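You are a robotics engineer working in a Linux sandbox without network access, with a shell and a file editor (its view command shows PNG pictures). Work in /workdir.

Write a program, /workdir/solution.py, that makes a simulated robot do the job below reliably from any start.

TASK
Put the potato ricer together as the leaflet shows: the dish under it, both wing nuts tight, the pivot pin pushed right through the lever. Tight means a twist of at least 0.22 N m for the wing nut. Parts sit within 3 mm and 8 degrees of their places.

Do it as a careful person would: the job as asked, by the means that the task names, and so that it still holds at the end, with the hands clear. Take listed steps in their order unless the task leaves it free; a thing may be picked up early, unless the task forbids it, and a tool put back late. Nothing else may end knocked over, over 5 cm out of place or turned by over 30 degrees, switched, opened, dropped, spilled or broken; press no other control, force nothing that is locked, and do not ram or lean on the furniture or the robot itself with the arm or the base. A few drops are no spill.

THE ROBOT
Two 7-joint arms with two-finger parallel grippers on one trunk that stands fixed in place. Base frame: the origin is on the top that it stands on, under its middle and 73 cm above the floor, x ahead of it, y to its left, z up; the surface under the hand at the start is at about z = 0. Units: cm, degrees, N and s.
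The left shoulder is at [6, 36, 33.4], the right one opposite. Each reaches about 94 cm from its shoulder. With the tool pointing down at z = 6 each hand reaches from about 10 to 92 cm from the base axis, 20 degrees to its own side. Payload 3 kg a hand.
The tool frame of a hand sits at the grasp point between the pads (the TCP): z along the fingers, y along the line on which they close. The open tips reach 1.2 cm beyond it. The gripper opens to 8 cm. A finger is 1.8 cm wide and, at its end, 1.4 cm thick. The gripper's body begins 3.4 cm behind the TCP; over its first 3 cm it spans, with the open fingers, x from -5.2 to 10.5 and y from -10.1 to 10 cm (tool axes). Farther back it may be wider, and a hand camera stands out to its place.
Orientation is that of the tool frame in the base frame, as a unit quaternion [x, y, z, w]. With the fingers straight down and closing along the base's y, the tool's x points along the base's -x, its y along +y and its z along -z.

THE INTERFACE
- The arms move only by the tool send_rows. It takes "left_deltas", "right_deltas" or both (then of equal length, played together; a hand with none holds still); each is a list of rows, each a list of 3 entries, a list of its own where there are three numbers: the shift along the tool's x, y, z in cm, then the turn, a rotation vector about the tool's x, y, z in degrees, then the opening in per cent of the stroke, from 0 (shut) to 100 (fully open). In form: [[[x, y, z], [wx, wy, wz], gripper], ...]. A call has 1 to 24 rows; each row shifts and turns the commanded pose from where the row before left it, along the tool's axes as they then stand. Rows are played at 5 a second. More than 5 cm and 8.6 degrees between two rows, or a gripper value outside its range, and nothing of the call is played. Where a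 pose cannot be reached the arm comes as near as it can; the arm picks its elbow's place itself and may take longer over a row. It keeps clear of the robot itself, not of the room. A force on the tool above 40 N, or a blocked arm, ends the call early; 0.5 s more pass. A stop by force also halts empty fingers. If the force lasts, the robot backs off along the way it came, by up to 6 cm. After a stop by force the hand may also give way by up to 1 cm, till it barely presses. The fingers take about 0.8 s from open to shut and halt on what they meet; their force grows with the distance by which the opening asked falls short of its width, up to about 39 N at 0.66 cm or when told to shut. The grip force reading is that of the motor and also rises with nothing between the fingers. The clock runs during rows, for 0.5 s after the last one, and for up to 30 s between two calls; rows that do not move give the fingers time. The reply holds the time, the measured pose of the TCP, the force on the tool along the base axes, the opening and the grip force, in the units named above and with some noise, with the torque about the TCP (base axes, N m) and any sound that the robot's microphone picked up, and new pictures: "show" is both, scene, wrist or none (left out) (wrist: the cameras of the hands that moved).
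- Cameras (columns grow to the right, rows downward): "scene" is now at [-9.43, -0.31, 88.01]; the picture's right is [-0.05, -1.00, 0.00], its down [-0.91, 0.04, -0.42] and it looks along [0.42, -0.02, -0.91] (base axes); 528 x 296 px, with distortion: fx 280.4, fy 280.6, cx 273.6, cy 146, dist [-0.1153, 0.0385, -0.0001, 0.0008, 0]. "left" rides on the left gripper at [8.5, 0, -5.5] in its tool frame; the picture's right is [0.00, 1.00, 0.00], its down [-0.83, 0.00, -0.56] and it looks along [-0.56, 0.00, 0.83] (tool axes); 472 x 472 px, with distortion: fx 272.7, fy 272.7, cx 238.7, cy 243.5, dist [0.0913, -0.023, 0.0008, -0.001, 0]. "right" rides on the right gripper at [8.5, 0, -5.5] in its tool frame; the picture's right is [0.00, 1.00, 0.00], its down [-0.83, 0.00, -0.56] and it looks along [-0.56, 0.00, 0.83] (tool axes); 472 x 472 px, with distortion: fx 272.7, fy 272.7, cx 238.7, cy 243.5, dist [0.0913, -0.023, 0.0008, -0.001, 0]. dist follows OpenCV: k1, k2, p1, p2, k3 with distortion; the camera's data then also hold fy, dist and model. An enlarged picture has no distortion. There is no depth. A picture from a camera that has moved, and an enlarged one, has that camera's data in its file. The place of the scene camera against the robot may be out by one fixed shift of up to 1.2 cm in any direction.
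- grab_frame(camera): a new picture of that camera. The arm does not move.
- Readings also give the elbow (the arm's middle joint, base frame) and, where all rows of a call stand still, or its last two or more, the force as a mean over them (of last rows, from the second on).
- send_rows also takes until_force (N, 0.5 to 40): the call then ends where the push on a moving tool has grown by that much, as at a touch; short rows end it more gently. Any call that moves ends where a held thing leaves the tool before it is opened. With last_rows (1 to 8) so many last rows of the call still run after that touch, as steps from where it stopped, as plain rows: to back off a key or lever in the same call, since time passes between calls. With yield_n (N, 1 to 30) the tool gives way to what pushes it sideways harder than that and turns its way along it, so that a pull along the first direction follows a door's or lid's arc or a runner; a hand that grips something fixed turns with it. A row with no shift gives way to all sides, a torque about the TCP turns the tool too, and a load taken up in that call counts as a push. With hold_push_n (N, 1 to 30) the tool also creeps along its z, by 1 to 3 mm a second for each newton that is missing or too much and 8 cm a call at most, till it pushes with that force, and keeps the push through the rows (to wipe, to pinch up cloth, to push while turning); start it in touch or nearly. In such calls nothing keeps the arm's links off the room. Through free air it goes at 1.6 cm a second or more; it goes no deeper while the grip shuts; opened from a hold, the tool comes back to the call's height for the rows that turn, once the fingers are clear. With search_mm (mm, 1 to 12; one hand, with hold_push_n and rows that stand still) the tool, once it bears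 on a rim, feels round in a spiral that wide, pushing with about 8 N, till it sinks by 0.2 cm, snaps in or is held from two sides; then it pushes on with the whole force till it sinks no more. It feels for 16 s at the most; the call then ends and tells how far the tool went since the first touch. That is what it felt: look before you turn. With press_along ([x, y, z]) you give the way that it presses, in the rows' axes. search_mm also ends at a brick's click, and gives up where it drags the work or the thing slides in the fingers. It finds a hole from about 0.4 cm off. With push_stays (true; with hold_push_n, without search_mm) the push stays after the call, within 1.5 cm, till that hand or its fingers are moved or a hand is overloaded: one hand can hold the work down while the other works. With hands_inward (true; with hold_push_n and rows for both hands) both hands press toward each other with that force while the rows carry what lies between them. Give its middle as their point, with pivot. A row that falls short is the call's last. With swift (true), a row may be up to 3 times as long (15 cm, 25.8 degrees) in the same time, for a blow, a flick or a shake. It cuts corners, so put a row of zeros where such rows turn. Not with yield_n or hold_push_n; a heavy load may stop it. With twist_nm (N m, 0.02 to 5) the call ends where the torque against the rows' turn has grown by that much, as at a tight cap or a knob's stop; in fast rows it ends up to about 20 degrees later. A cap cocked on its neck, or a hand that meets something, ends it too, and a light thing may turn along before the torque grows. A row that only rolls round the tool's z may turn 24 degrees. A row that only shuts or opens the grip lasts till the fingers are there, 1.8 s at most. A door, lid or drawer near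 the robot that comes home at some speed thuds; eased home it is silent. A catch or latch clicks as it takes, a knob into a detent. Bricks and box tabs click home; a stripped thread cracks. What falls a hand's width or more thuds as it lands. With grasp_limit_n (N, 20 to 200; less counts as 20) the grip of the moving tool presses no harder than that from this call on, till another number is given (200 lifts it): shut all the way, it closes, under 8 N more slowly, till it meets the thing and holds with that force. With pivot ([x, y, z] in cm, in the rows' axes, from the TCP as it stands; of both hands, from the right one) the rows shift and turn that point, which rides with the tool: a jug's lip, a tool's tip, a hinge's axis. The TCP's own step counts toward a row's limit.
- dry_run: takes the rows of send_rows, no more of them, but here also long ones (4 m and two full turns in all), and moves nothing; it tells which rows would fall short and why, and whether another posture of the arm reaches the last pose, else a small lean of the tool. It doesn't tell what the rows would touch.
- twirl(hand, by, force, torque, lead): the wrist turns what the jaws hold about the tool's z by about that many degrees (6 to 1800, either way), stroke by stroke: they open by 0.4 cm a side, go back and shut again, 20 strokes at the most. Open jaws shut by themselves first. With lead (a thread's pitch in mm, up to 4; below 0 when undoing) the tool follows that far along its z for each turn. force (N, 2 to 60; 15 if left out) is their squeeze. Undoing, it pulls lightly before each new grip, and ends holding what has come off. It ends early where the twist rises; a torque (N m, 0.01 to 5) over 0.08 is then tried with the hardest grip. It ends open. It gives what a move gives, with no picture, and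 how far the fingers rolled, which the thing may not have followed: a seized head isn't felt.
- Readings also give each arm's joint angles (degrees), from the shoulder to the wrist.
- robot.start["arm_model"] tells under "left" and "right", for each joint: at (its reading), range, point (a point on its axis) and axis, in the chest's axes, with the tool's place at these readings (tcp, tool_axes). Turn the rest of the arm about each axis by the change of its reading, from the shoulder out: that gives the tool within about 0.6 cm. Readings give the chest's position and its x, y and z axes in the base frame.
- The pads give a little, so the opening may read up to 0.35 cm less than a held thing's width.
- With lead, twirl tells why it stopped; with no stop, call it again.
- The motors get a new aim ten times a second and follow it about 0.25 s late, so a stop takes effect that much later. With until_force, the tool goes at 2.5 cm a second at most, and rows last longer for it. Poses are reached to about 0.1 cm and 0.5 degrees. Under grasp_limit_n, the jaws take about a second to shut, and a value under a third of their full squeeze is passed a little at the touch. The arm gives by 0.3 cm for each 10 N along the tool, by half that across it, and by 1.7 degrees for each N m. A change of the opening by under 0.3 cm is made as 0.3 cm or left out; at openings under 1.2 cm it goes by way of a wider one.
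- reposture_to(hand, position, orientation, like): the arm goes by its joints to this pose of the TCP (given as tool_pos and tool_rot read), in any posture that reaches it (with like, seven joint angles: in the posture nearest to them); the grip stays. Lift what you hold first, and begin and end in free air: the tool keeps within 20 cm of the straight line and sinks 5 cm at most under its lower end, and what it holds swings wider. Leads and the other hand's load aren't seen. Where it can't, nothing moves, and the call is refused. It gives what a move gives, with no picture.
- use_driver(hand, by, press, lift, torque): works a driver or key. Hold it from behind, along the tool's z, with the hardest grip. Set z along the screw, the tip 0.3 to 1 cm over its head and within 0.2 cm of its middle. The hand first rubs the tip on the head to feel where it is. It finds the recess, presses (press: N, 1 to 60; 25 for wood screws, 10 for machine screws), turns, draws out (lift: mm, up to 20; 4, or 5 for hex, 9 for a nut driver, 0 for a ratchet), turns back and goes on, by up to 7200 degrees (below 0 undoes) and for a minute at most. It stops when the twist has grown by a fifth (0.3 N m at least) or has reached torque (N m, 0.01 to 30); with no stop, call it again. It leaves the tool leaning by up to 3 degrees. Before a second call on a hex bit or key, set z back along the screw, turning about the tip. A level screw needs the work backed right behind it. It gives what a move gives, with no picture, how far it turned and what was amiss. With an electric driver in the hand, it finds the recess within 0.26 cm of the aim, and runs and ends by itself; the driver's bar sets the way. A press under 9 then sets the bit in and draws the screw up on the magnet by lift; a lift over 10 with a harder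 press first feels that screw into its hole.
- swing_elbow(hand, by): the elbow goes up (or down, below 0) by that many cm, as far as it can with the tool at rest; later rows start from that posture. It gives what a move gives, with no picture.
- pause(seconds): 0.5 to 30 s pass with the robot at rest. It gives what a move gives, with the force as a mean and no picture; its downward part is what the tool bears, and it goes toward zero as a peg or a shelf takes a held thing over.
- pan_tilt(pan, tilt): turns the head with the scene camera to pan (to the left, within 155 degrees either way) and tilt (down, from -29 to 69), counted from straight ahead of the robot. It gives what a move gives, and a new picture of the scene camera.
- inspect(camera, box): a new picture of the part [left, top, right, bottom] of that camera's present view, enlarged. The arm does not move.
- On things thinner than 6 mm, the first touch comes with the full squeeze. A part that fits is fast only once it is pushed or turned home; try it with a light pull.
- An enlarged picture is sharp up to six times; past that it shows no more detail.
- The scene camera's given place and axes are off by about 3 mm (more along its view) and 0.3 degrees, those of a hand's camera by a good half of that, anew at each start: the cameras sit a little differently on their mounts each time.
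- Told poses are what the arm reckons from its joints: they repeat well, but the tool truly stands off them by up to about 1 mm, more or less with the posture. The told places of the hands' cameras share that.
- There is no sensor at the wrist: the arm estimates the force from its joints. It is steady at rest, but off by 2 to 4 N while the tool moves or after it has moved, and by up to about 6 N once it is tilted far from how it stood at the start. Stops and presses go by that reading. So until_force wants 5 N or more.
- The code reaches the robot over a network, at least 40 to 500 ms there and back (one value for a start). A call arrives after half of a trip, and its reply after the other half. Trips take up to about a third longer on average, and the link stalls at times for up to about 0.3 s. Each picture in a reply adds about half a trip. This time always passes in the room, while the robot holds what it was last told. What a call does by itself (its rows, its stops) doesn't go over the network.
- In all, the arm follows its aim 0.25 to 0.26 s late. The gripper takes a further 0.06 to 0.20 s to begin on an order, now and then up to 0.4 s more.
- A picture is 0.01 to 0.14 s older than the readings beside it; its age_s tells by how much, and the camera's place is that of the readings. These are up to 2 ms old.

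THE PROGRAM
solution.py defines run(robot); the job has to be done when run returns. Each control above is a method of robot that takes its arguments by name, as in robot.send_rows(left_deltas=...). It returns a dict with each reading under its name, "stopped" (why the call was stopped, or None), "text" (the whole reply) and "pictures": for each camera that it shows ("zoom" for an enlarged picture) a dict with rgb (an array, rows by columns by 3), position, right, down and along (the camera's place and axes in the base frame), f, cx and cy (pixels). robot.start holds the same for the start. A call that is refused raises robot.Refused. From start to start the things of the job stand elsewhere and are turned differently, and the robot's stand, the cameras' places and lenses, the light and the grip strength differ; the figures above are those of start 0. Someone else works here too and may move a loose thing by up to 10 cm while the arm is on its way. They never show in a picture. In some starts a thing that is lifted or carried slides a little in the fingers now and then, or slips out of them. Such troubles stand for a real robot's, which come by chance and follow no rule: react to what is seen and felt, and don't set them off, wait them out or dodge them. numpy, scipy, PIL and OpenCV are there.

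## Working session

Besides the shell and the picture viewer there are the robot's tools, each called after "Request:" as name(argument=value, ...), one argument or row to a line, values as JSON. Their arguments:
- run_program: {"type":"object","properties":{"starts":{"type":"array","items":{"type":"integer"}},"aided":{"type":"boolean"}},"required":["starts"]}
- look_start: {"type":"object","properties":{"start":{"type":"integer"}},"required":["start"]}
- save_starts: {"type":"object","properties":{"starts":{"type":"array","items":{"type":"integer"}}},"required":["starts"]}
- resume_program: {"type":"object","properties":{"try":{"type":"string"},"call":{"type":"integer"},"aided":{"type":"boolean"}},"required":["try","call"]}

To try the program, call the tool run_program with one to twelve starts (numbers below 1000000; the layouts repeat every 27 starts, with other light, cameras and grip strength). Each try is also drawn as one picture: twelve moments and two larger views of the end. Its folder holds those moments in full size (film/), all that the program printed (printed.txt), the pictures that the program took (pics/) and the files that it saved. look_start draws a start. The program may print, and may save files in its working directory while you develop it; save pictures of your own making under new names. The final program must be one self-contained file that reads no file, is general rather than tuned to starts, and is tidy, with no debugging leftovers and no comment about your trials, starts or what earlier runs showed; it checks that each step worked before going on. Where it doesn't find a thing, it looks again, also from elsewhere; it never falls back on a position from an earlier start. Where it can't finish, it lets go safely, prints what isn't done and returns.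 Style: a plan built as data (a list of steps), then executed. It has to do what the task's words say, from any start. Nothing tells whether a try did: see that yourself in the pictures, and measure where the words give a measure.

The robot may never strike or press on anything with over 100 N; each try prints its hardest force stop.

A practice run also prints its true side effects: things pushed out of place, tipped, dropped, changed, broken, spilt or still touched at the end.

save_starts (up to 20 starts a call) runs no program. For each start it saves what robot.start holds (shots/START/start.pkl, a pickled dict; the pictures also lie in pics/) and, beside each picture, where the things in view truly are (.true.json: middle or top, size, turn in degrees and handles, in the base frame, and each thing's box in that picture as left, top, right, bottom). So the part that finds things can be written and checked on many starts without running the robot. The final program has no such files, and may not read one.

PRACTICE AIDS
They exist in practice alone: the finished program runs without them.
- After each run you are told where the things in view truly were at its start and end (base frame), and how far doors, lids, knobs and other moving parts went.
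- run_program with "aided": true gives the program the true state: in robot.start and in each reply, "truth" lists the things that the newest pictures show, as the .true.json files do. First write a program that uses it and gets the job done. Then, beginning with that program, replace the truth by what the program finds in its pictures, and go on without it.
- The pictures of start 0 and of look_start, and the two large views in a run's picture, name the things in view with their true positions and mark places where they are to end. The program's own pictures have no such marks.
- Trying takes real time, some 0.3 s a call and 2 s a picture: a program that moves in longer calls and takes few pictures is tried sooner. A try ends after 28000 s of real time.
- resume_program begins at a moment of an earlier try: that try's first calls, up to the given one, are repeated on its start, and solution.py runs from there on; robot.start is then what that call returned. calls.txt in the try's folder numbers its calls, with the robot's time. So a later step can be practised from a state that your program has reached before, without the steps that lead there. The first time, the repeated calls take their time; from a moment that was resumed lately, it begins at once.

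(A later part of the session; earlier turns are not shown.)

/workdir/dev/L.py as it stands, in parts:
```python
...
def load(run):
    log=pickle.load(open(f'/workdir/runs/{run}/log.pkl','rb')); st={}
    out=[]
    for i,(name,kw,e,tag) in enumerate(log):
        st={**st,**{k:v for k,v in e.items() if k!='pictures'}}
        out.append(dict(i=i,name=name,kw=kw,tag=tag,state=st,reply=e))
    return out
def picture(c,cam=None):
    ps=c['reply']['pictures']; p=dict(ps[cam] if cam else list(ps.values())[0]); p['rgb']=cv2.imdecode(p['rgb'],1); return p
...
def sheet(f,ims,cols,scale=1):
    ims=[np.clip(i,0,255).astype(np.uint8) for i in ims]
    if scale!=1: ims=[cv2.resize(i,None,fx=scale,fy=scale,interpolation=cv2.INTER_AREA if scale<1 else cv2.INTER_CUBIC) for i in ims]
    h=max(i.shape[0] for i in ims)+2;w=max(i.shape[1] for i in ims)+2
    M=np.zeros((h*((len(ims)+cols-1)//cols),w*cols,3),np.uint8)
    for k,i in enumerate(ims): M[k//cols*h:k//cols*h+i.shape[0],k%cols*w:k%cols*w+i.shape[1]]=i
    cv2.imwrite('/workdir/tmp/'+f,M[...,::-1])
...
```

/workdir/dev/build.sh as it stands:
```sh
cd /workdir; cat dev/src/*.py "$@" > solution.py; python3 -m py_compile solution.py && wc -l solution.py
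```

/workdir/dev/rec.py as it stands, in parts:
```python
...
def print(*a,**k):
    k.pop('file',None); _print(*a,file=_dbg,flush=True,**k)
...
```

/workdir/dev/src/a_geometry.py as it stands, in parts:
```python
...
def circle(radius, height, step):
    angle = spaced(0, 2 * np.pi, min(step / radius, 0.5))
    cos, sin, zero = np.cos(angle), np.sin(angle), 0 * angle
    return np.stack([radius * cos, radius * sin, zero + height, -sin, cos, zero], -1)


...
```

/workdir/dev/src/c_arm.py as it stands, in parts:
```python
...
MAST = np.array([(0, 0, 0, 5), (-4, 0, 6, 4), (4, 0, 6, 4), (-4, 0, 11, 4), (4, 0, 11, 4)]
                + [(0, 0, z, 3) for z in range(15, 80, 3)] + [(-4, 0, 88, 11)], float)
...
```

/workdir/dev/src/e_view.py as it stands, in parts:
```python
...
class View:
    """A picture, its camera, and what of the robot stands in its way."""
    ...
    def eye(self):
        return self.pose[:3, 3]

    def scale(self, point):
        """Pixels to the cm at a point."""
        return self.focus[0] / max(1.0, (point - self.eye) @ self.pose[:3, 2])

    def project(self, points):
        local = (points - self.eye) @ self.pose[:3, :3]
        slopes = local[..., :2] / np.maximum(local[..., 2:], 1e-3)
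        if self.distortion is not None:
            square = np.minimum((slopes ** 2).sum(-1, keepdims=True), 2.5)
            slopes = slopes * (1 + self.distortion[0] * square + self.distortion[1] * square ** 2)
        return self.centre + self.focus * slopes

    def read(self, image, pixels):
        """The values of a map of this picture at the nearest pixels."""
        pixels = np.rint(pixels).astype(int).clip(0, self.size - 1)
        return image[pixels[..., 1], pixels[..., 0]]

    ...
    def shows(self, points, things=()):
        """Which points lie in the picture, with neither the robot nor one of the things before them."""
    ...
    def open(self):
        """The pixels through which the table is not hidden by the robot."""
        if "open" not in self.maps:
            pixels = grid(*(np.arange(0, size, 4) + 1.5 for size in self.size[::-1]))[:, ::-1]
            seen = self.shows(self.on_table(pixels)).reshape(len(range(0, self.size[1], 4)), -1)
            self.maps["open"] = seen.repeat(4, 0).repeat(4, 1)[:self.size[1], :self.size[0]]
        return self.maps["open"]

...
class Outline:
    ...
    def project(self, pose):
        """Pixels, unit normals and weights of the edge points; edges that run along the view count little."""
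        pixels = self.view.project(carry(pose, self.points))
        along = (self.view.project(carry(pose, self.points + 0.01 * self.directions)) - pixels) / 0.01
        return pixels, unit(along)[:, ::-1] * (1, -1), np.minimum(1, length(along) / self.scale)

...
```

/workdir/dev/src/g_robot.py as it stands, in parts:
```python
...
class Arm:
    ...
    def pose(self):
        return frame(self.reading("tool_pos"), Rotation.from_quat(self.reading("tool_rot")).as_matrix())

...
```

View /workdir/runs/018_start30/film.png

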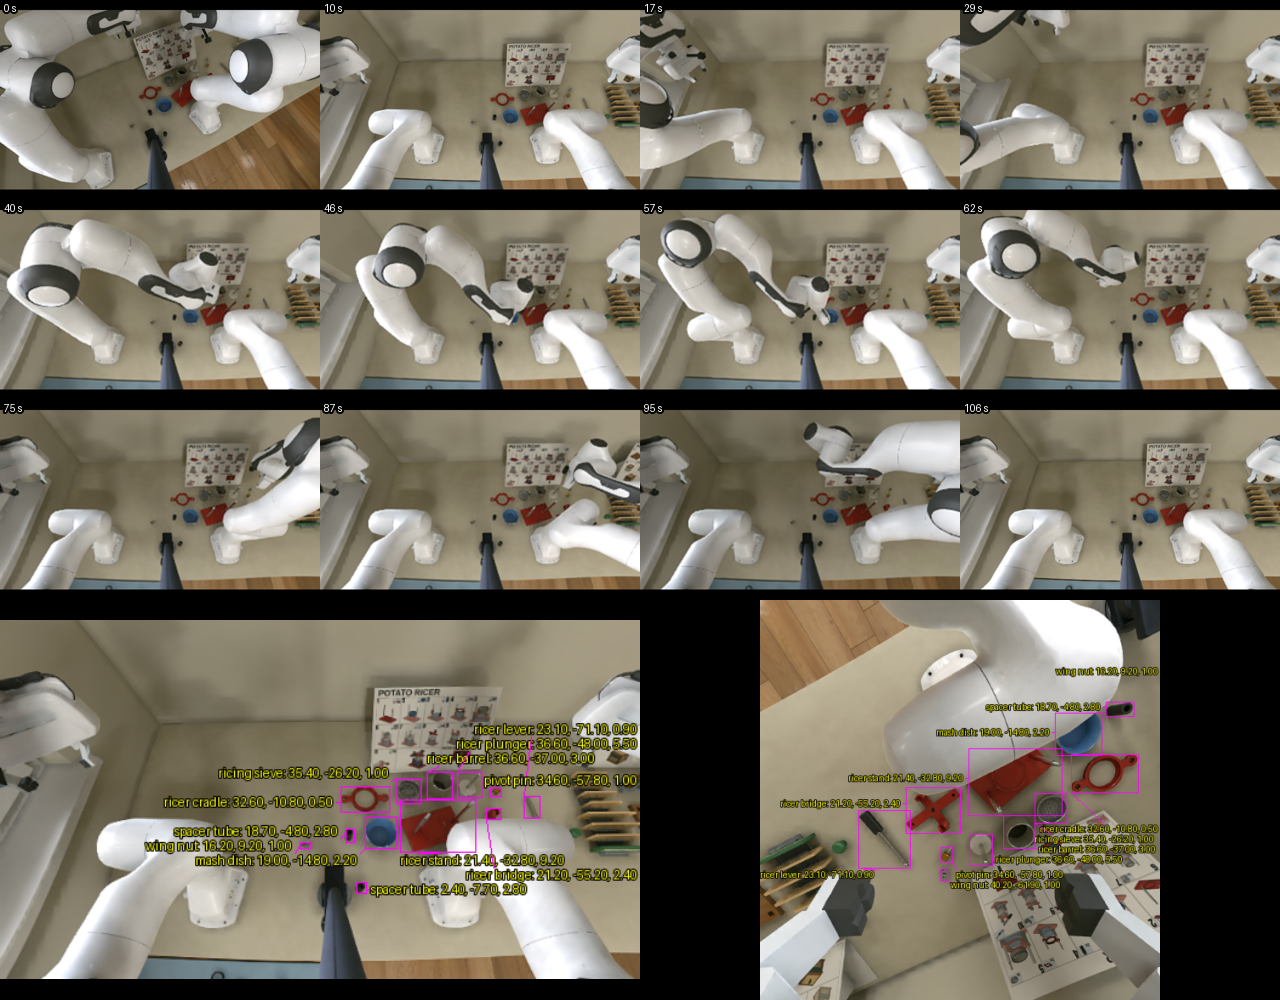

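```bash
cd /workdir && cat dev/L.py | head -70; cat runs/018_start30/calls.txt | cut -c1-110 | awk 'NR<75' | awk '{print $1,$2,$3,$4}' | tr '\n' ';' | cut -c1-2500
```

```text
"""offline helpers: loads the sources into this namespace"""
import glob,pickle,sys,time,os
for _f in sorted(glob.glob('/workdir/dev/src/*.py')): exec(compile(open(_f).read(),_f,'exec'))
np.set_printoptions(precision=2, suppress=True, linewidth=200)
_r=open('/workdir/dev/rec.py').read(); exec(_r[_r.index('NAMES='):_r.index('class Rec')])
def load(run):
    log=pickle.load(open(f'/workdir/runs/{run}/log.pkl','rb')); st={}
    out=[]
    for i,(name,kw,e,tag) in enumerate(log):
        st={**st,**{k:v for k,v in e.items() if k!='pictures'}}
        out.append(dict(i=i,name=name,kw=kw,tag=tag,state=st,reply=e))
    return out
def picture(c,cam=None):
    ps=c['reply']['pictures']; p=dict(ps[cam] if cam else list(ps.values())[0]); p['rgb']=cv2.imdecode(p['rgb'],1); return p
def toolpose(c,h): return frame(c['state'][h+'_tool_pos'],Rotation.from_quat(c['state'][h+'_tool_rot']).as_matrix())
def truth(log):
    T={}
    for c in log:
        for t in c['reply'].get('truth') or []: T[(t['name'],round(t['centre'][0]/2),round(t['centre'][1]/2))]=t
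    return [Thing(NAMES[t['name']],true_pose(t)) for t in T.values() if t['name'] in NAMES]
def sheet(f,ims,cols,scale=1):
    ims=[np.clip(i,0,255).astype(np.uint8) for i in ims]
    if scale!=1: ims=[cv2.resize(i,None,fx=scale,fy=scale,interpolation=cv2.INTER_AREA if scale<1 else cv2.INTER_CUBIC) for i in ims]
    h=max(i.shape[0] for i in ims)+2;w=max(i.shape[1] for i in ims)+2
    M=np.zeros((h*((len(ims)+cols-1)//cols),w*cols,3),np.uint8)
    for k,i in enumerate(ims): M[k//cols*h:k//cols*h+i.shape[0],k%cols*w:k%cols*w+i.shape[1]]=i
    cv2.imwrite('/workdir/tmp/'+f,M[...,::-1])
def draw(view,things,im=None,col=(0,255,0),step=.15,scale=1):
    if im is None: im=cv2.resize(np.clip(255*(view.rgb/255)**.8,0,255).astype(np.uint8),None,fx=scale,fy=scale,interpolation=cv2.INTER_CUBIC)
    for t in things:
        P,D=t.model.edges(carry(inverse(t.pose),view.eye),step)
        for x,y in (view.project(carry(t.pose,P))+.5)*scale-.5:
            if 0<=x<im.shape[1]-1 and 0<=y<im.shape[0]-1: im[int(round(y)),int(round(x))]=col
    return im
def closeups(runs,name):
    out=[]
    for run in runs:
        log=load(run); T=truth(log)
        for c in log:
            if c['tag']==name and c['name']=='inspect':
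                v=View(picture(c)); h=c['kw']['camera']; v.tool=toolpose(c,h); v.side=h; v.run=run
                t=min([t for t in T if t.name==name],key=lambda t:length(t.pose[:2,3]-v.tool[:2,3]))
                v.hand=[block(*b,pose=v.tool) for b in finger_boxes(8)]
                out.append((v,Thing(name,t.pose.copy()),[o for o in T if o is not t]))
    return out
def quickfit(v,t,others,reach=.5,doubt=(1,1,.1,.1,.1,5)):
    P0=t.pose; o=Outline(v,t,others); t.pose=o.search(P0,(reach,reach,0,2 if t.model.symmetry else 0))
    o=Outline(v,t,others); t.pose=o.refine(t.pose,P0,np.array(doubt)); return o,untwist(inverse(P0)@t.pose)
R18=['018_start%d'%n for n in(27,30,31,34,35,38,39,41)]
def rect(v,P,o,a,b,ar,br,s=100,gam=.6,step=.5):
    """ortho picture of plane o+a*i+b*j (part frame P)"""
    A=np.arange(ar[0],ar[1],1/s);B=np.arange(br[1],br[0],-1/s)
    pts=np.array(o,float)+A[None,:,None]*np.array(a)+B[:,None,None]*np.array(b)
    im=(255*(v.sample(v.project(carry(P,pts)))/255).clip(0,1)**gam).astype(np.uint8).copy(); ov=im.copy()
    for x in np.arange(np.ceil(ar[0]/step)*step,ar[1],step):
        c=int(round((x-ar[0])*s)); cv2.line(ov,(c,0),(c,len(B)),(0,255,255),1); cv2.putText(im,'%g'%x,(c+2,12),0,.4,(0,0,255),1);cv2.putText(ov,'%g'%x,(c+2,12),0,.4,(0,0,255),1)
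    for y in np.arange(np.ceil(br[0]/step)*step,br[1],step):
        c=int(round((br[1]-y)*s)); cv2.line(ov,(0,c),(len(A),c),(0,255,255),1); cv2.putText(im,'%g'%y,(2,c-2),0,.4,(0,0,255),1);cv2.putText(ov,'%g'%y,(2,c-2),0,.4,(0,0,255),1)
    return cv2.addWeighted(im,.7,ov,.3,0)
def shot(run,i,name):
    log=load(run); T=truth(log); v=View(picture(log[i])); 
    ts=[t for t in T if t.name==name]; t=min(ts,key=lambda t:length(v.project(t.pose[:3,3])-236)); return v,t
def mosaic(run,tag='scene',side=None):
    log=load(run); cs=[c for c in log if c['tag']==tag and c['name']=='inspect' and (side is None or c['kw']['camera']==side)]
    room=Room(); room.joints={s:np.array(cs[0]['state'][s+'_joint angles']) for s in SIDES}
    B=room.robot_balls()[np.r_[0:14,len(MAST):len(MAST)+2*len(BALL_RADII)]]
    e=View(picture(cs[0])).eye; B=B[length(B[:,:3]-e)>B[:,3]+14]
    hand=[] if side is None else [block(*b,pose=toolpose(cs[0],side)) for b in finger_boxes(8)]
    tiles=[View(picture(c),balls=B,hand=hand) for c in cs]
    return tiles,truth(log)
1 2.6 s send_rows;2 4.1 s send_rows;3 6.6 s reposture_to;4 8.9 s reposture_to;5 10.4 s pan_tilt;6 10.6 s inspect;7 10.9 s inspect;8 11.1 s inspect;9 11.3 s inspect;10 11.6 s inspect;11 11.9 s inspect;12 12.1 s inspect;13 12.4 s inspect;14 12.7 s inspect;15 12.9 s inspect;16 13.2 s inspect;17 13.4 s inspect;18 16.8 s reposture_to;19 16.9 s inspect;20 17.2 s inspect;21 17.4 s inspect;22 17.7 s inspect;23 20.6 s reposture_to;24 23.2 s reposture_to;25 23.4 s inspect;26 23.7 s inspect;27 24.0 s inspect;28 24.2 s inspect;29 26.5 s reposture_to;30 28.5 s reposture_to;31 31.5 s reposture_to;32 31.6 s inspect;33 33.9 s reposture_to;34 34.1 s inspect;35 37.3 s reposture_to;36 37.5 s inspect;37 39.6 s reposture_to;38 41.8 s reposture_to;39 42.0 s inspect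;40 44.2 s reposture_to;41 46.0 s reposture_to;42 46.2 s inspect;43 48.4 s reposture_to;44 48.6 s inspect;45 51.6 s reposture_to;46 51.8 s inspect;47 54.5 s reposture_to;48 56.9 s reposture_to;49 57.1 s inspect;50 60.0 s reposture_to;51 60.2 s inspect;52 62.1 s reposture_to;53 65.4 s reposture_to;54 68.6 s reposture_to;55 68.7 s inspect;56 71.8 s reposture_to;57 72.0 s inspect;58 75.0 s reposture_to;59 75.2 s inspect;60 78.3 s reposture_to;61 78.5 s inspect;62 81.4 s reposture_to;63 81.5 s inspect;64 83.2 s reposture_to;65 85.5 s reposture_to;66 85.7 s inspect;67 87.4 s reposture_to;68 87.6 s inspect;69 90.7 s reposture_to;70 90.9 s inspect;71 95.0 s reposture_to;72 97.5 s reposture_to;73 97.7 s inspect;74 100.8 s reposture_to;
```

```bash
cd /workdir && cat > tmp/m1.py <<'EOF'
exec(open('/workdir/dev/L.py').read())
ims=[]
for run in ['018_start30','018_start27','018_start34']:
    log=load(run)
    for c in log:
        for cam in c['reply'].get('pictures',{}):
            v=View(picture(c,cam))
            P=np.array([[0,0,0],[0,0,8.],[0,0,14]]); 
            if v.eye[2]<70 and ((P-v.eye)@v.pose[:3,2]>5).all() and v.shows(P[:2]).all():
                im=np.clip(255*(v.rgb/255)**.6,0,255).astype(np.uint8).copy()
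                for x,y,z,r in MAST[:9]:
                    p=v.project(np.array([x,y,z])); cv2.circle(im,tuple(p.round().astype(int)),int(r*v.scale(np.array([x,y,z]))),(0,255,0),1)
                ims.append(cv2.resize(im,(400,int(400*im.shape[0]/im.shape[1])))); print(run,c['i'],cam,v.eye)
sheet('m1.png',ims[:8],4)
EOF
python3 tmp/m1.py
```

```text
Traceback (most recent call last):
  File "/workdir/tmp/m1.py", line 14, in <module>
    sheet('m1.png',ims[:8],4)
    ~~~~~^^^^^^^^^^^^^^^^^^^^
  File "<string>", line 24, in sheet
ValueError: max() iterable argument is empty
```

View /workdir/tmp/m1.png

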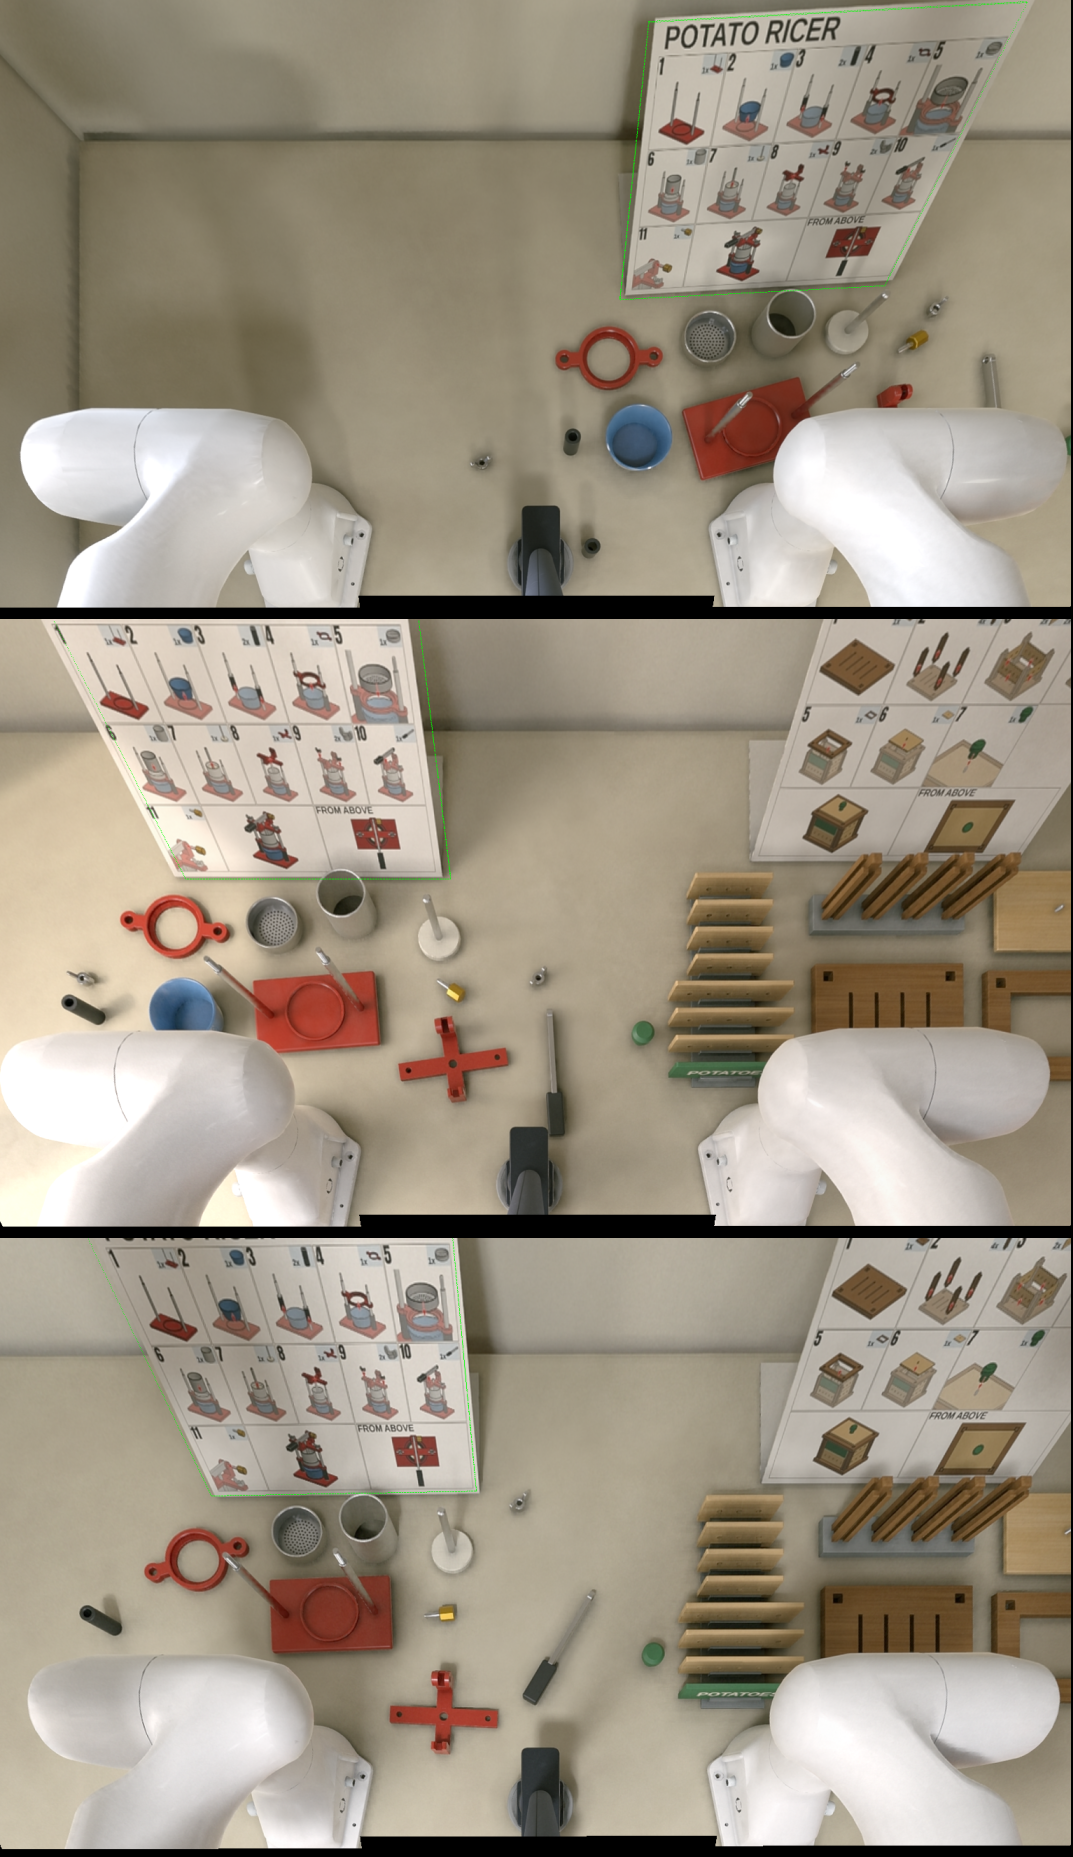

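```bash
cd /workdir && bash dev/build.sh dev/rec.py
```

```text
1799 solution.py
```

Request:
run_program(
  starts=[6,14],
  aided=true,
)

```text
start 6: the program ran to its end; ended at 987 s after 597 calls; force stops 6, the hardest at 40 N; side effects: none; picture: runs/022_start6/film.png
truly, at the start (base frame, cm): ricer stand middle [24.8, -23.1, 9.2], turned -85.0 degrees; mash dish middle [14.7, -4.5, 2.2], turned -108.0 degrees; spacer tube middle [10.9, 9.7, 2.8], turned -58.0 degrees; spacer tube middle [21.2, 9.4, 2.8], turned -108.0 degrees; ricer cradle middle [37.6, -0.8, 0.5], turned -67.0 degrees; ricing sieve middle [40.9, -16.5, 1.0], turned -96.0 degrees; ricer barrel middle [37.1, -26.5, 3.0], turned -83.0 degrees; ricer plunger middle [41.8, -41.6, 5.5], turned -91.0 degrees; ricer bridge middle [25.5, -44.2, 2.4], turned -95.0 degrees; ricer lever middle [30.7, -61.0, 0.9], turned -69.0 degrees; pivot pin middle [36.6, -51.4, 1.0], turned -115.0 degrees; wing nut middle [23.3, 17.7, 1.0], turned -64.0 degrees; wing nut middle [48.2, -49.9, 1.0], turned -76.0 degrees; ricer leaflet middle [58.6, -14.1, 13.3], turned -87.0 degrees; green lid knob middle [23.5, -72.5, 1.7], turned 180.0 degrees
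truly, at the end (base frame, cm): ricer stand middle [33.8, -0.2, 9.2], turned -99.0 degrees; mash dish middle [34.0, -0.1, 3.7], turned -57.0 degrees; spacer tube middle [32.8, -7.1, 4.3], turned -34.0 degrees; spacer tube middle [34.9, 6.7, 4.3], turned -108.0 degrees; ricer cradle middle [33.8, -0.2, 7.5], turned 81.0 degrees; ricing sieve middle [33.7, -0.2, 8.4], turned -32.0 degrees; ricer barrel middle [33.7, -0.1, 10.7], turned 175.0 degrees; ricer plunger middle [33.8, -0.1, 13.2], turned 84.0 degrees; ricer bridge middle [34.1, -0.2, 18.2], turned -99.0 degrees; ricer lever middle [30.7, -61.0, 0.9], turned -69.0 degrees; pivot pin middle [36.6, -51.4, 1.0], turned -115.0 degrees; wing nut middle [34.9, 6.7, 17.8], turned -113.0 degrees; wing nut middle [40.0, -22.0, 1.0], turned 116.0 degrees

start 14: the program ran to its end; ended at 645 s after 372 calls; force stops 0; side effects: none; picture: runs/022_start14/film.png
truly, at the start (base frame, cm): ricer stand middle [29.1, 33.3, 9.2], turned -88.0 degrees; spacer tube middle [30.8, 58.4, 2.8], turned -61.0 degrees; ricer cradle middle [40.8, 58.7, 0.5], turned -77.0 degrees; ricing sieve middle [42.1, 40.9, 1.0], turned -82.0 degrees; ricer barrel middle [40.9, 24.7, 3.0], turned -99.0 degrees; ricer plunger middle [31.0, 13.5, 5.5], turned -78.0 degrees; ricer bridge middle [16.2, 11.3, 2.4], turned -66.0 degrees; ricer lever middle [32.5, -4.8, 0.9], turned -96.0 degrees; pivot pin middle [45.9, 13.2, 1.0], turned -82.0 degrees; wing nut middle [40.5, 13.4, 1.0], turned -85.0 degrees; ricer leaflet middle [59.8, 33.3, 13.3], turned -87.0 degrees; short vented board middle [45.5, -30.5, 3.2], turned -90.0 degrees; green lid knob middle [23.5, -17.5, 1.7], turned -180.0 degrees; short vented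 board middle [41.5, -30.5, 3.2], turned -90.0 degrees; short vented board middle [37.5, -30.5, 3.2], turned -90.0 degrees
truly, at the end (base frame, cm): ricer stand middle [30.2, 1.4, 9.2], turned -88.0 degrees; mash dish middle [30.1, 1.4, 3.7], turned -159.0 degrees; spacer tube middle [30.6, -5.6, 4.3], turned 177.0 degrees; spacer tube middle [29.9, 8.4, 4.3], turned -155.0 degrees; ricer cradle middle [30.2, 1.4, 7.5], turned -88.0 degrees; ricing sieve middle [30.2, 1.4, 8.4], turned -131.0 degrees; ricer barrel middle [30.2, 1.4, 10.7], turned -130.0 degrees; ricer plunger middle [30.2, 1.4, 13.2], turned -106.0 degrees; ricer bridge middle [30.6, 1.5, 18.2], turned -88.0 degrees; ricer lever middle [44.0, -12.0, 0.9], turned 129.0 degrees; pivot pin middle [45.9, 13.2, 1.0], turned -82.0 degrees; wing nut middle [40.5, 13.4, 1.0], turned -85.0 degrees
```

```bash
cd /workdir; cut -c1-170 runs/022_start14/dbg.txt
```

```text
== get ready 0.0 #0 cpu 0
mount right [ 0.1   0.01 -0.24] 0.12
mount left [0.03 0.04 0.17] 0.3
== find the parts 12.9 #8 cpu 1
identify leaflet 0.76 (array([51.47, 32.17]), -88)
identify leaflet 0.56 (array([ 51.6 , -57.22]), -91)
identify stand 0.71 (array([29.03, 33.32]), 92)
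identify dish 0.42 (array([16.31, 53.74]), 1)
identify bridge 0.64 (array([16.05, 10.69]), -66)
identify cradle 0.68 (array([41.6 , 58.65]), 103)
identify lever 0.58 (array([32.63, -5.51]), -96)
identify pin 0.31 (array([46.53, 12.48]), -85)
identify plunger 0.48 (array([31.39, 13.01]), 1)
identify sieve 0.44 (array([42.73, 40.51]), 0)
identify barrel 0.45 (array([41.36, 24.21]), 0)
identify spacer 0.67 (array([30.76, 58.43]), 1)
identify spacer 0.64 (array([12.07, 63.53]), 0)
identify nut 0.31 (array([23.58, 68.38]), 104)
identify nut 0.24 (array([36.65, 47.95]), 52)
== set the stand within reach 45.8 #43 cpu 26
site 9.6 [30.18  1.34] 92 ['lever', 'plunger']
plan lever left 10.2 0.0
identify lever 0.21 (array([31.85, -4.9 ]), -97)
Trying again: the lever is not where it was thought to be.
site 9.6 [30.18  1.34] 92 ['lever', 'plunger']
identify lever 0.58 (array([32.63, -5.52]), -96)
plan lever left 10.2 0.0
identify lever 0.65 (array([32.49, -4.89]), -96)
   located lever 0.80 err [-0.09 -0.08  0.  ] yaw 0.5 tilt 0.0/0 #81 cpu 33
grip lever 0.77 28.0
hold lever [ 0.04  0.35  0.01  0.08  0.03 -1.89] 0.8
   held lever 0.80 err [ 0.11  0.1  -0.07] yaw -0.2 tilt 1.9/0 #88 cpu 34
lower lever [ 0.04 -0.03 -0.1 ] [1.4, -0.5, 1.4]
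aside lever [ 44. -12.]
site 5.6 [30.18  1.34] 92 ['plunger']
plan plunger right 10.0 0.0
identify plunger 0.49 (array([31.05, 13.48]), 1)
   located plunger 0.82 err [ 0.06 -0.02  0.  ]  tilt 0.0/0 #100 cpu 37
grip plunger 1.15 28.0
hold plunger [-0.12 -0.04 -0.    0.17 -0.    0.02] 0.66
   held plunger 0.66 err [ 0.02 -0.07  0.02]  tilt 0.5/0 #107 cpu 38
   #109 send_rows stopped in row 5 (right hand): the force on the tool changed by as much as was asked; the  
lower plunger [-0.01 -0.07  0.02] [0.6, -3.6, -2.0]
aside plunger [60.  0.]
site 1.6 [30.18  1.34] 92 []
identify stand 0.65 (array([29.18, 33.33]), 92)
   located stand 0.76 err [0.07 0.02 0.  ] yaw 0.0 tilt 0.0/0 #116 cpu 41
grip stand 0.73 28.5
identify stand 0.68 (array([30.33,  1.45]), 92)
   located stand 0.73 err [0.18 0.04 0.  ] yaw 0.5 tilt 0.0/0 #125 cpu 42
== put the dish in its ring 205.6 #125 cpu 42
plan dish left 37.9 2.0
identify dish 0.48 (array([16.31, 53.72]), 1)
   located dish 0.68 err [-0.08 -0.06  0.  ]  tilt 0.0/0 #130 cpu 45
grip dish 0.56 28.1
hold dish [ 0.12  0.12 -0.17 -0.9  -0.17 -3.31] 0.64
   held dish 0.64 err [-0.09  0.26  0.59]  tilt 3.6/4 #138 cpu 46
guide stand [-0.04 -0.19 -0.03  0.    0.01 -0.24] 0.58
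   stand stand 0.58 err [-0.01  0.08  0.  ] yaw 0.3 tilt 0.0/0 #139 cpu 46
   #141 send_rows stopped in row 5 (left hand): the force on the tool changed by as much as was asked; the c 
lower dish [-0.06 -0.12  0.11] [1.7, 0.9, 0.9]
seat dish [ 0.02 -0.1  -0.    0.07 -0.1   0.01] 0.63
   seated dish 0.63 err [0.09 0.08 0.  ]  tilt 0.0/0 #144 cpu 47
== slip on the first spacer 245.8 #144 cpu 47
plan spacer left 15.1 8.0
identify spacer 0.58 (array([30.78, 58.36]), 1)
   located spacer 0.85 err [-0.06 -0.06  0.  ]  tilt 0.0/0 #149 cpu 49
grip spacer 2.27 28.3
hold spacer [ 0.12 -0.13 -0.   -0.05 -0.03  0.02] 0.33
   held spacer 0.33 err [-0.03  0.06  0.16]  tilt 0.1/0 #156 cpu 50
guide post [ 0.06  0.01  0.   -0.   -0.   -0.  ] 0.7
   stand stand 0.70 err [0.   0.02 0.  ] yaw 0.3 tilt 0.0/0 #157 cpu 51
lower spacer [-0.04  0.02 -0.36] [1.5, -0.4, -0.3]
   #161 send_rows  heard: thud
seat spacer [-0.12  0.01  0.21  0.1   0.34 -0.02] 0.48
   seated spacer 0.48 err [0.02 0.01 0.  ]  tilt 0.0/0 #163 cpu 51
== slip on the second spacer 285.8 #163 cpu 51
plan spacer left 20.2 8.0
identify spacer 0.55 (array([12.13, 63.4 ]), 0)
   located spacer 0.86 err [-0.11 -0.13  0.  ]  tilt 0.0/0 #169 cpu 53
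grip spacer 2.31 28.3
hold spacer [ 0.07 -0.27 -0.01 -0.13 -0.07  0.39] 0.32
   held spacer 0.32 err [-0.    0.05  0.22]  tilt 0.2/0 #177 cpu 54
guide post [ 0.02  0.02 -0.   -0.02 -0.    0.  ] 0.62
   stand stand 0.62 err [ 0.02 -0.    0.  ] yaw 0.3 tilt 0.0/0 #178 cpu 54
lower spacer [-0.03  0.   -0.19] [1.3, 1.9, 0.7]
seat spacer [-0.05  0.05  0.22  0.01  0.36  0.  ] 0.55
   seated spacer 0.55 err [-0.1   0.01  0.  ]  tilt 0.0/0 #184 cpu 55
== slide the cradle down the posts 327.3 #184 cpu 55
plan cradle left 9.4 0.0
identify cradle 0.73 (array([40.73, 58.73]), 103)
   located cradle 0.85 err [-0.04  0.05  0.  ] yaw 0.1 tilt 0.0/0 #190 cpu 56
grip cradle 1.47 27.9
   #194 send_rows stopped in row 8 (left hand): the held thing left the tool; the commanded pose is now the  heard: thud
Trying again: the cradle slipped out of the left hand.
identify cradle 0.66 (array([40.92, 58.55]), 102)
plan cradle left 12.0 0.0
identify cradle 0.69 (array([40.09, 58.68]), 103)
   located cradle 0.84 err [0.01 0.08 0.  ] yaw 0.5 tilt 0.0/0 #225 cpu 61
grip cradle 1.47 27.2
hold cradle [ 0.03 -0.09 -0.03 -0.35  0.47  0.27] 0.63
   held cradle 0.63 err [-0.06  0.    0.16] yaw -0.2 tilt 0.6/1 #232 cpu 62
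guide posts [-0.06 -0.    0.   -0.01 -0.02  0.02] 0.58
   stand stand 0.58 err [0.02 0.06 0.  ] yaw 0.3 tilt 0.0/0 #233 cpu 62
lower cradle [-0.03  0.03  0.08] [1.7, 1.4, 3.8]
seat cradle [-0.05 -0.02  0.1  -0.09 -0.03 -0.17] 0.72
   seated cradle 0.72 err [0.02 0.06 0.  ] yaw 0.3 tilt 0.0/0 #239 cpu 63
== put the sieve in the cradle 411.7 #239 cpu 63
plan sieve left 18.1 0.0
identify sieve 0.52 (array([42.04, 40.89]), 0)
   located sieve 0.74 err [-0.06 -0.03  0.  ]  tilt 0.0/0 #244 cpu 67
grip sieve 0.32 27.9
hold sieve [ 0.05  0.39 -0.01 -0.83  0.03  0.55] 0.66
   held sieve 0.66 err [-0.04  0.04  0.23]  tilt 1.4/1 #251 cpu 68
guide cradle [-0.04 -0.04  0.07  0.    0.01 -0.31] 0.56
   stand stand 0.56 err [-0.03  0.1   0.  ] yaw 0.0 tilt 0.0/0 #252 cpu 69
   #254 send_rows stopped in row 6 (left hand): the force on the tool changed by as much as was asked; the c 
lower sieve [ 0.04 -0.02  0.15] [0.2, 0.3, 1.9]
seat sieve [-0.02 -0.01  0.15 -0.18 -0.04  0.  ] 0.76
   seated sieve 0.76 err [ 0.07  0.1  -0.1 ]  tilt 0.0/0 #257 cpu 69
== put the barrel in the sieve 446.7 #257 cpu 69
plan barrel left 8.1 2.0
identify barrel 0.53 (array([40.83, 24.65]), 1)
   located barrel 0.83 err [-0.07 -0.    0.  ]  tilt 0.0/0 #262 cpu 76
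grip barrel 0.42 28.5
hold barrel [ 0.13 -0.03 -0.06 -0.27  0.    0.12] 0.81
   held barrel 0.81 err [ 0.01 -0.02  0.01]  tilt 0.4/0 #270 cpu 77
guide sieve [ 0.03 -0.07  0.11 -0.01 -0.04  0.  ] 0.77
   stand stand 0.77 err [-0.09  0.06  0.  ] yaw 0.0 tilt 0.0/0 #271 cpu 77
   #273 send_rows stopped in row 9 (left hand): the force on the tool changed by as much as was asked; the c 
lower barrel [ 0.05 -0.1   0.08] [0.3, 1.1, 1.4]
seat barrel [ 0.13  0.01  0.12 -0.18 -0.32  0.  ] 0.83
   seated barrel 0.83 err [-0.09  0.06 -0.1 ]  tilt 0.0/0 #276 cpu 78
== put the plunger in the barrel 485.0 #276 cpu 78
plan plunger left 8.3 0.0
identify plunger 0.56 (array([59.83,  0.01]), 1)
   located plunger 0.82 err [-0.03 -0.02  0.  ]  tilt 0.0/0 #281 cpu 81
grip plunger 1.15 28.3
   #285 send_rows stopped in row 5 (left hand): the held thing left the tool; the commanded pose is now the  
Trying again: the plunger slipped out of the left hand.
identify plunger 0.46 (array([60.61, -0.92]), 1)
plan plunger right 11.0 0.0
identify plunger 0.52 (array([59.99, -0.14]), 1)
   located plunger 0.77 err [ 0.02 -0.03  0.  ]  tilt 0.0/0 #318 cpu 92
grip plunger 1.15 27.7
hold plunger [-0.01 -0.05  0.01 -0.06  0.    0.02] 0.72
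   held plunger 0.72 err [0.02 0.03 0.08]  tilt 0.2/1 #325 cpu 93
guide barrel [ 0.14  0.    0.04 -0.04 -0.02  0.  ] 0.72
   stand stand 0.72 err [-0.04 -0.06  0.  ] yaw 0.0 tilt 0.0/0 #326 cpu 94
   #328 send_rows stopped in row 24 (right hand): the force on the tool changed by as much as was asked; the 
lower plunger [0.04 0.01 0.15] [1.3, -0.9, 2.5]
seat plunger [ 0.02 -0.04  0.14 -0.19  0.28  0.  ] 0.27
   seated plunger 0.27 err [-0.04 -0.06 -0.1 ]  tilt 0.0/0 #331 cpu 94
== put the bridge on the posts 571.3 #331 cpu 94
plan bridge right 25.5 2.0
identify bridge 0.63 (array([15.97, 11.13]), -66)
   located bridge 0.78 err [0.13 0.   0.  ] yaw 0.3 tilt 0.0/0 #337 cpu 96
grip bridge 2.38 28.2
hold bridge [ 0.04 -0.03  0.    0.12 -0.08 -1.15] 0.65
   held bridge 0.65 err [0.05 0.05 0.26] yaw 0.1 tilt 1.0/2 #345 cpu 96
guide posts [-0.07  0.04  0.03 -0.01 -0.02  0.28] 0.57
   stand stand 0.57 err [0.01 0.01 0.  ] yaw 0.3 tilt 0.0/0 #346 cpu 97
   #348 send_rows stopped in row 13 (right hand): the force on the tool changed by as much as was asked; the 
lower bridge [0.09 0.04 0.06] [0.5, -1.6, 0.3]
seat bridge [-0.03  0.07  0.04 -0.22 -0.15  0.17] 0.72
   seated bridge 0.72 err [-0.04 -0.08  0.1 ] yaw 0.3 tilt 0.0/1 #351 cpu 97
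== put on the first wing nut 604.4 #351 cpu 97
plan nut left 16.4 8.0
identify nut 0.24 (array([41.88, 47.56]), 47)
   located nut 0.00 err [ 1.38 34.16  0.  ] yaw -47.9 tilt 0.0/0 #357 cpu 99
plan nut left 12.0 2.0
identify nut 0.1 (array([49.27, 51.59]), 112)
   located nut 0.09 err [ 8.81 38.19  0.  ] yaw 16.1 tilt 0.0/0 #362 cpu 101
plan nut None inf None
plan nut None inf None
plan nut None inf None
plan nut None inf None
plan nut None inf None
plan nut None inf None
plan nut None inf None
plan nut None inf None
plan nut None inf None
Trying again: found no place to put the nut down.
plan nut None inf None
plan nut None inf None
plan nut None inf None
plan nut None inf None
plan nut None inf None
plan nut None inf None
plan nut None inf None
plan nut None inf None
plan nut None inf None
Trying again: found no place to put the nut down.
   #366 REFUSED send_rows 105.0 is not a number from 0 to 100
   #367 REFUSED send_rows 102.0 is not a number from 0 to 100
plan nut None inf None
plan nut None inf None
plan nut None inf None
plan nut None inf None
plan nut None inf None
plan nut None inf None
plan nut None inf None
plan nut None inf None
plan nut None inf None
Trying again: found no place to put the nut down.
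   #368 REFUSED send_rows 105.0 is not a number from 0 to 100
   #369 REFUSED send_rows 102.0 is not a number from 0 to 100
plan nut None inf None
plan nut None inf None
plan nut None inf None
plan nut None inf None
plan nut None inf None
plan nut None inf None
plan nut None inf None
plan nut None inf None
plan nut None inf None
Trying again: found no place to put the nut down.
   #370 REFUSED send_rows 105.0 is not a number from 0 to 100
   #371 REFUSED send_rows 102.0 is not a number from 0 to 100
plan nut None inf None
plan nut None inf None
plan nut None inf None
plan nut None inf None
plan nut None inf None
plan nut None inf None
plan nut None inf None
plan nut None inf None
plan nut None inf None
Stopped because found no place to put the nut down. Not done: put on the first wing nut; tighten the first wing nut; put on the second wing nut; tighten the second wing n
```

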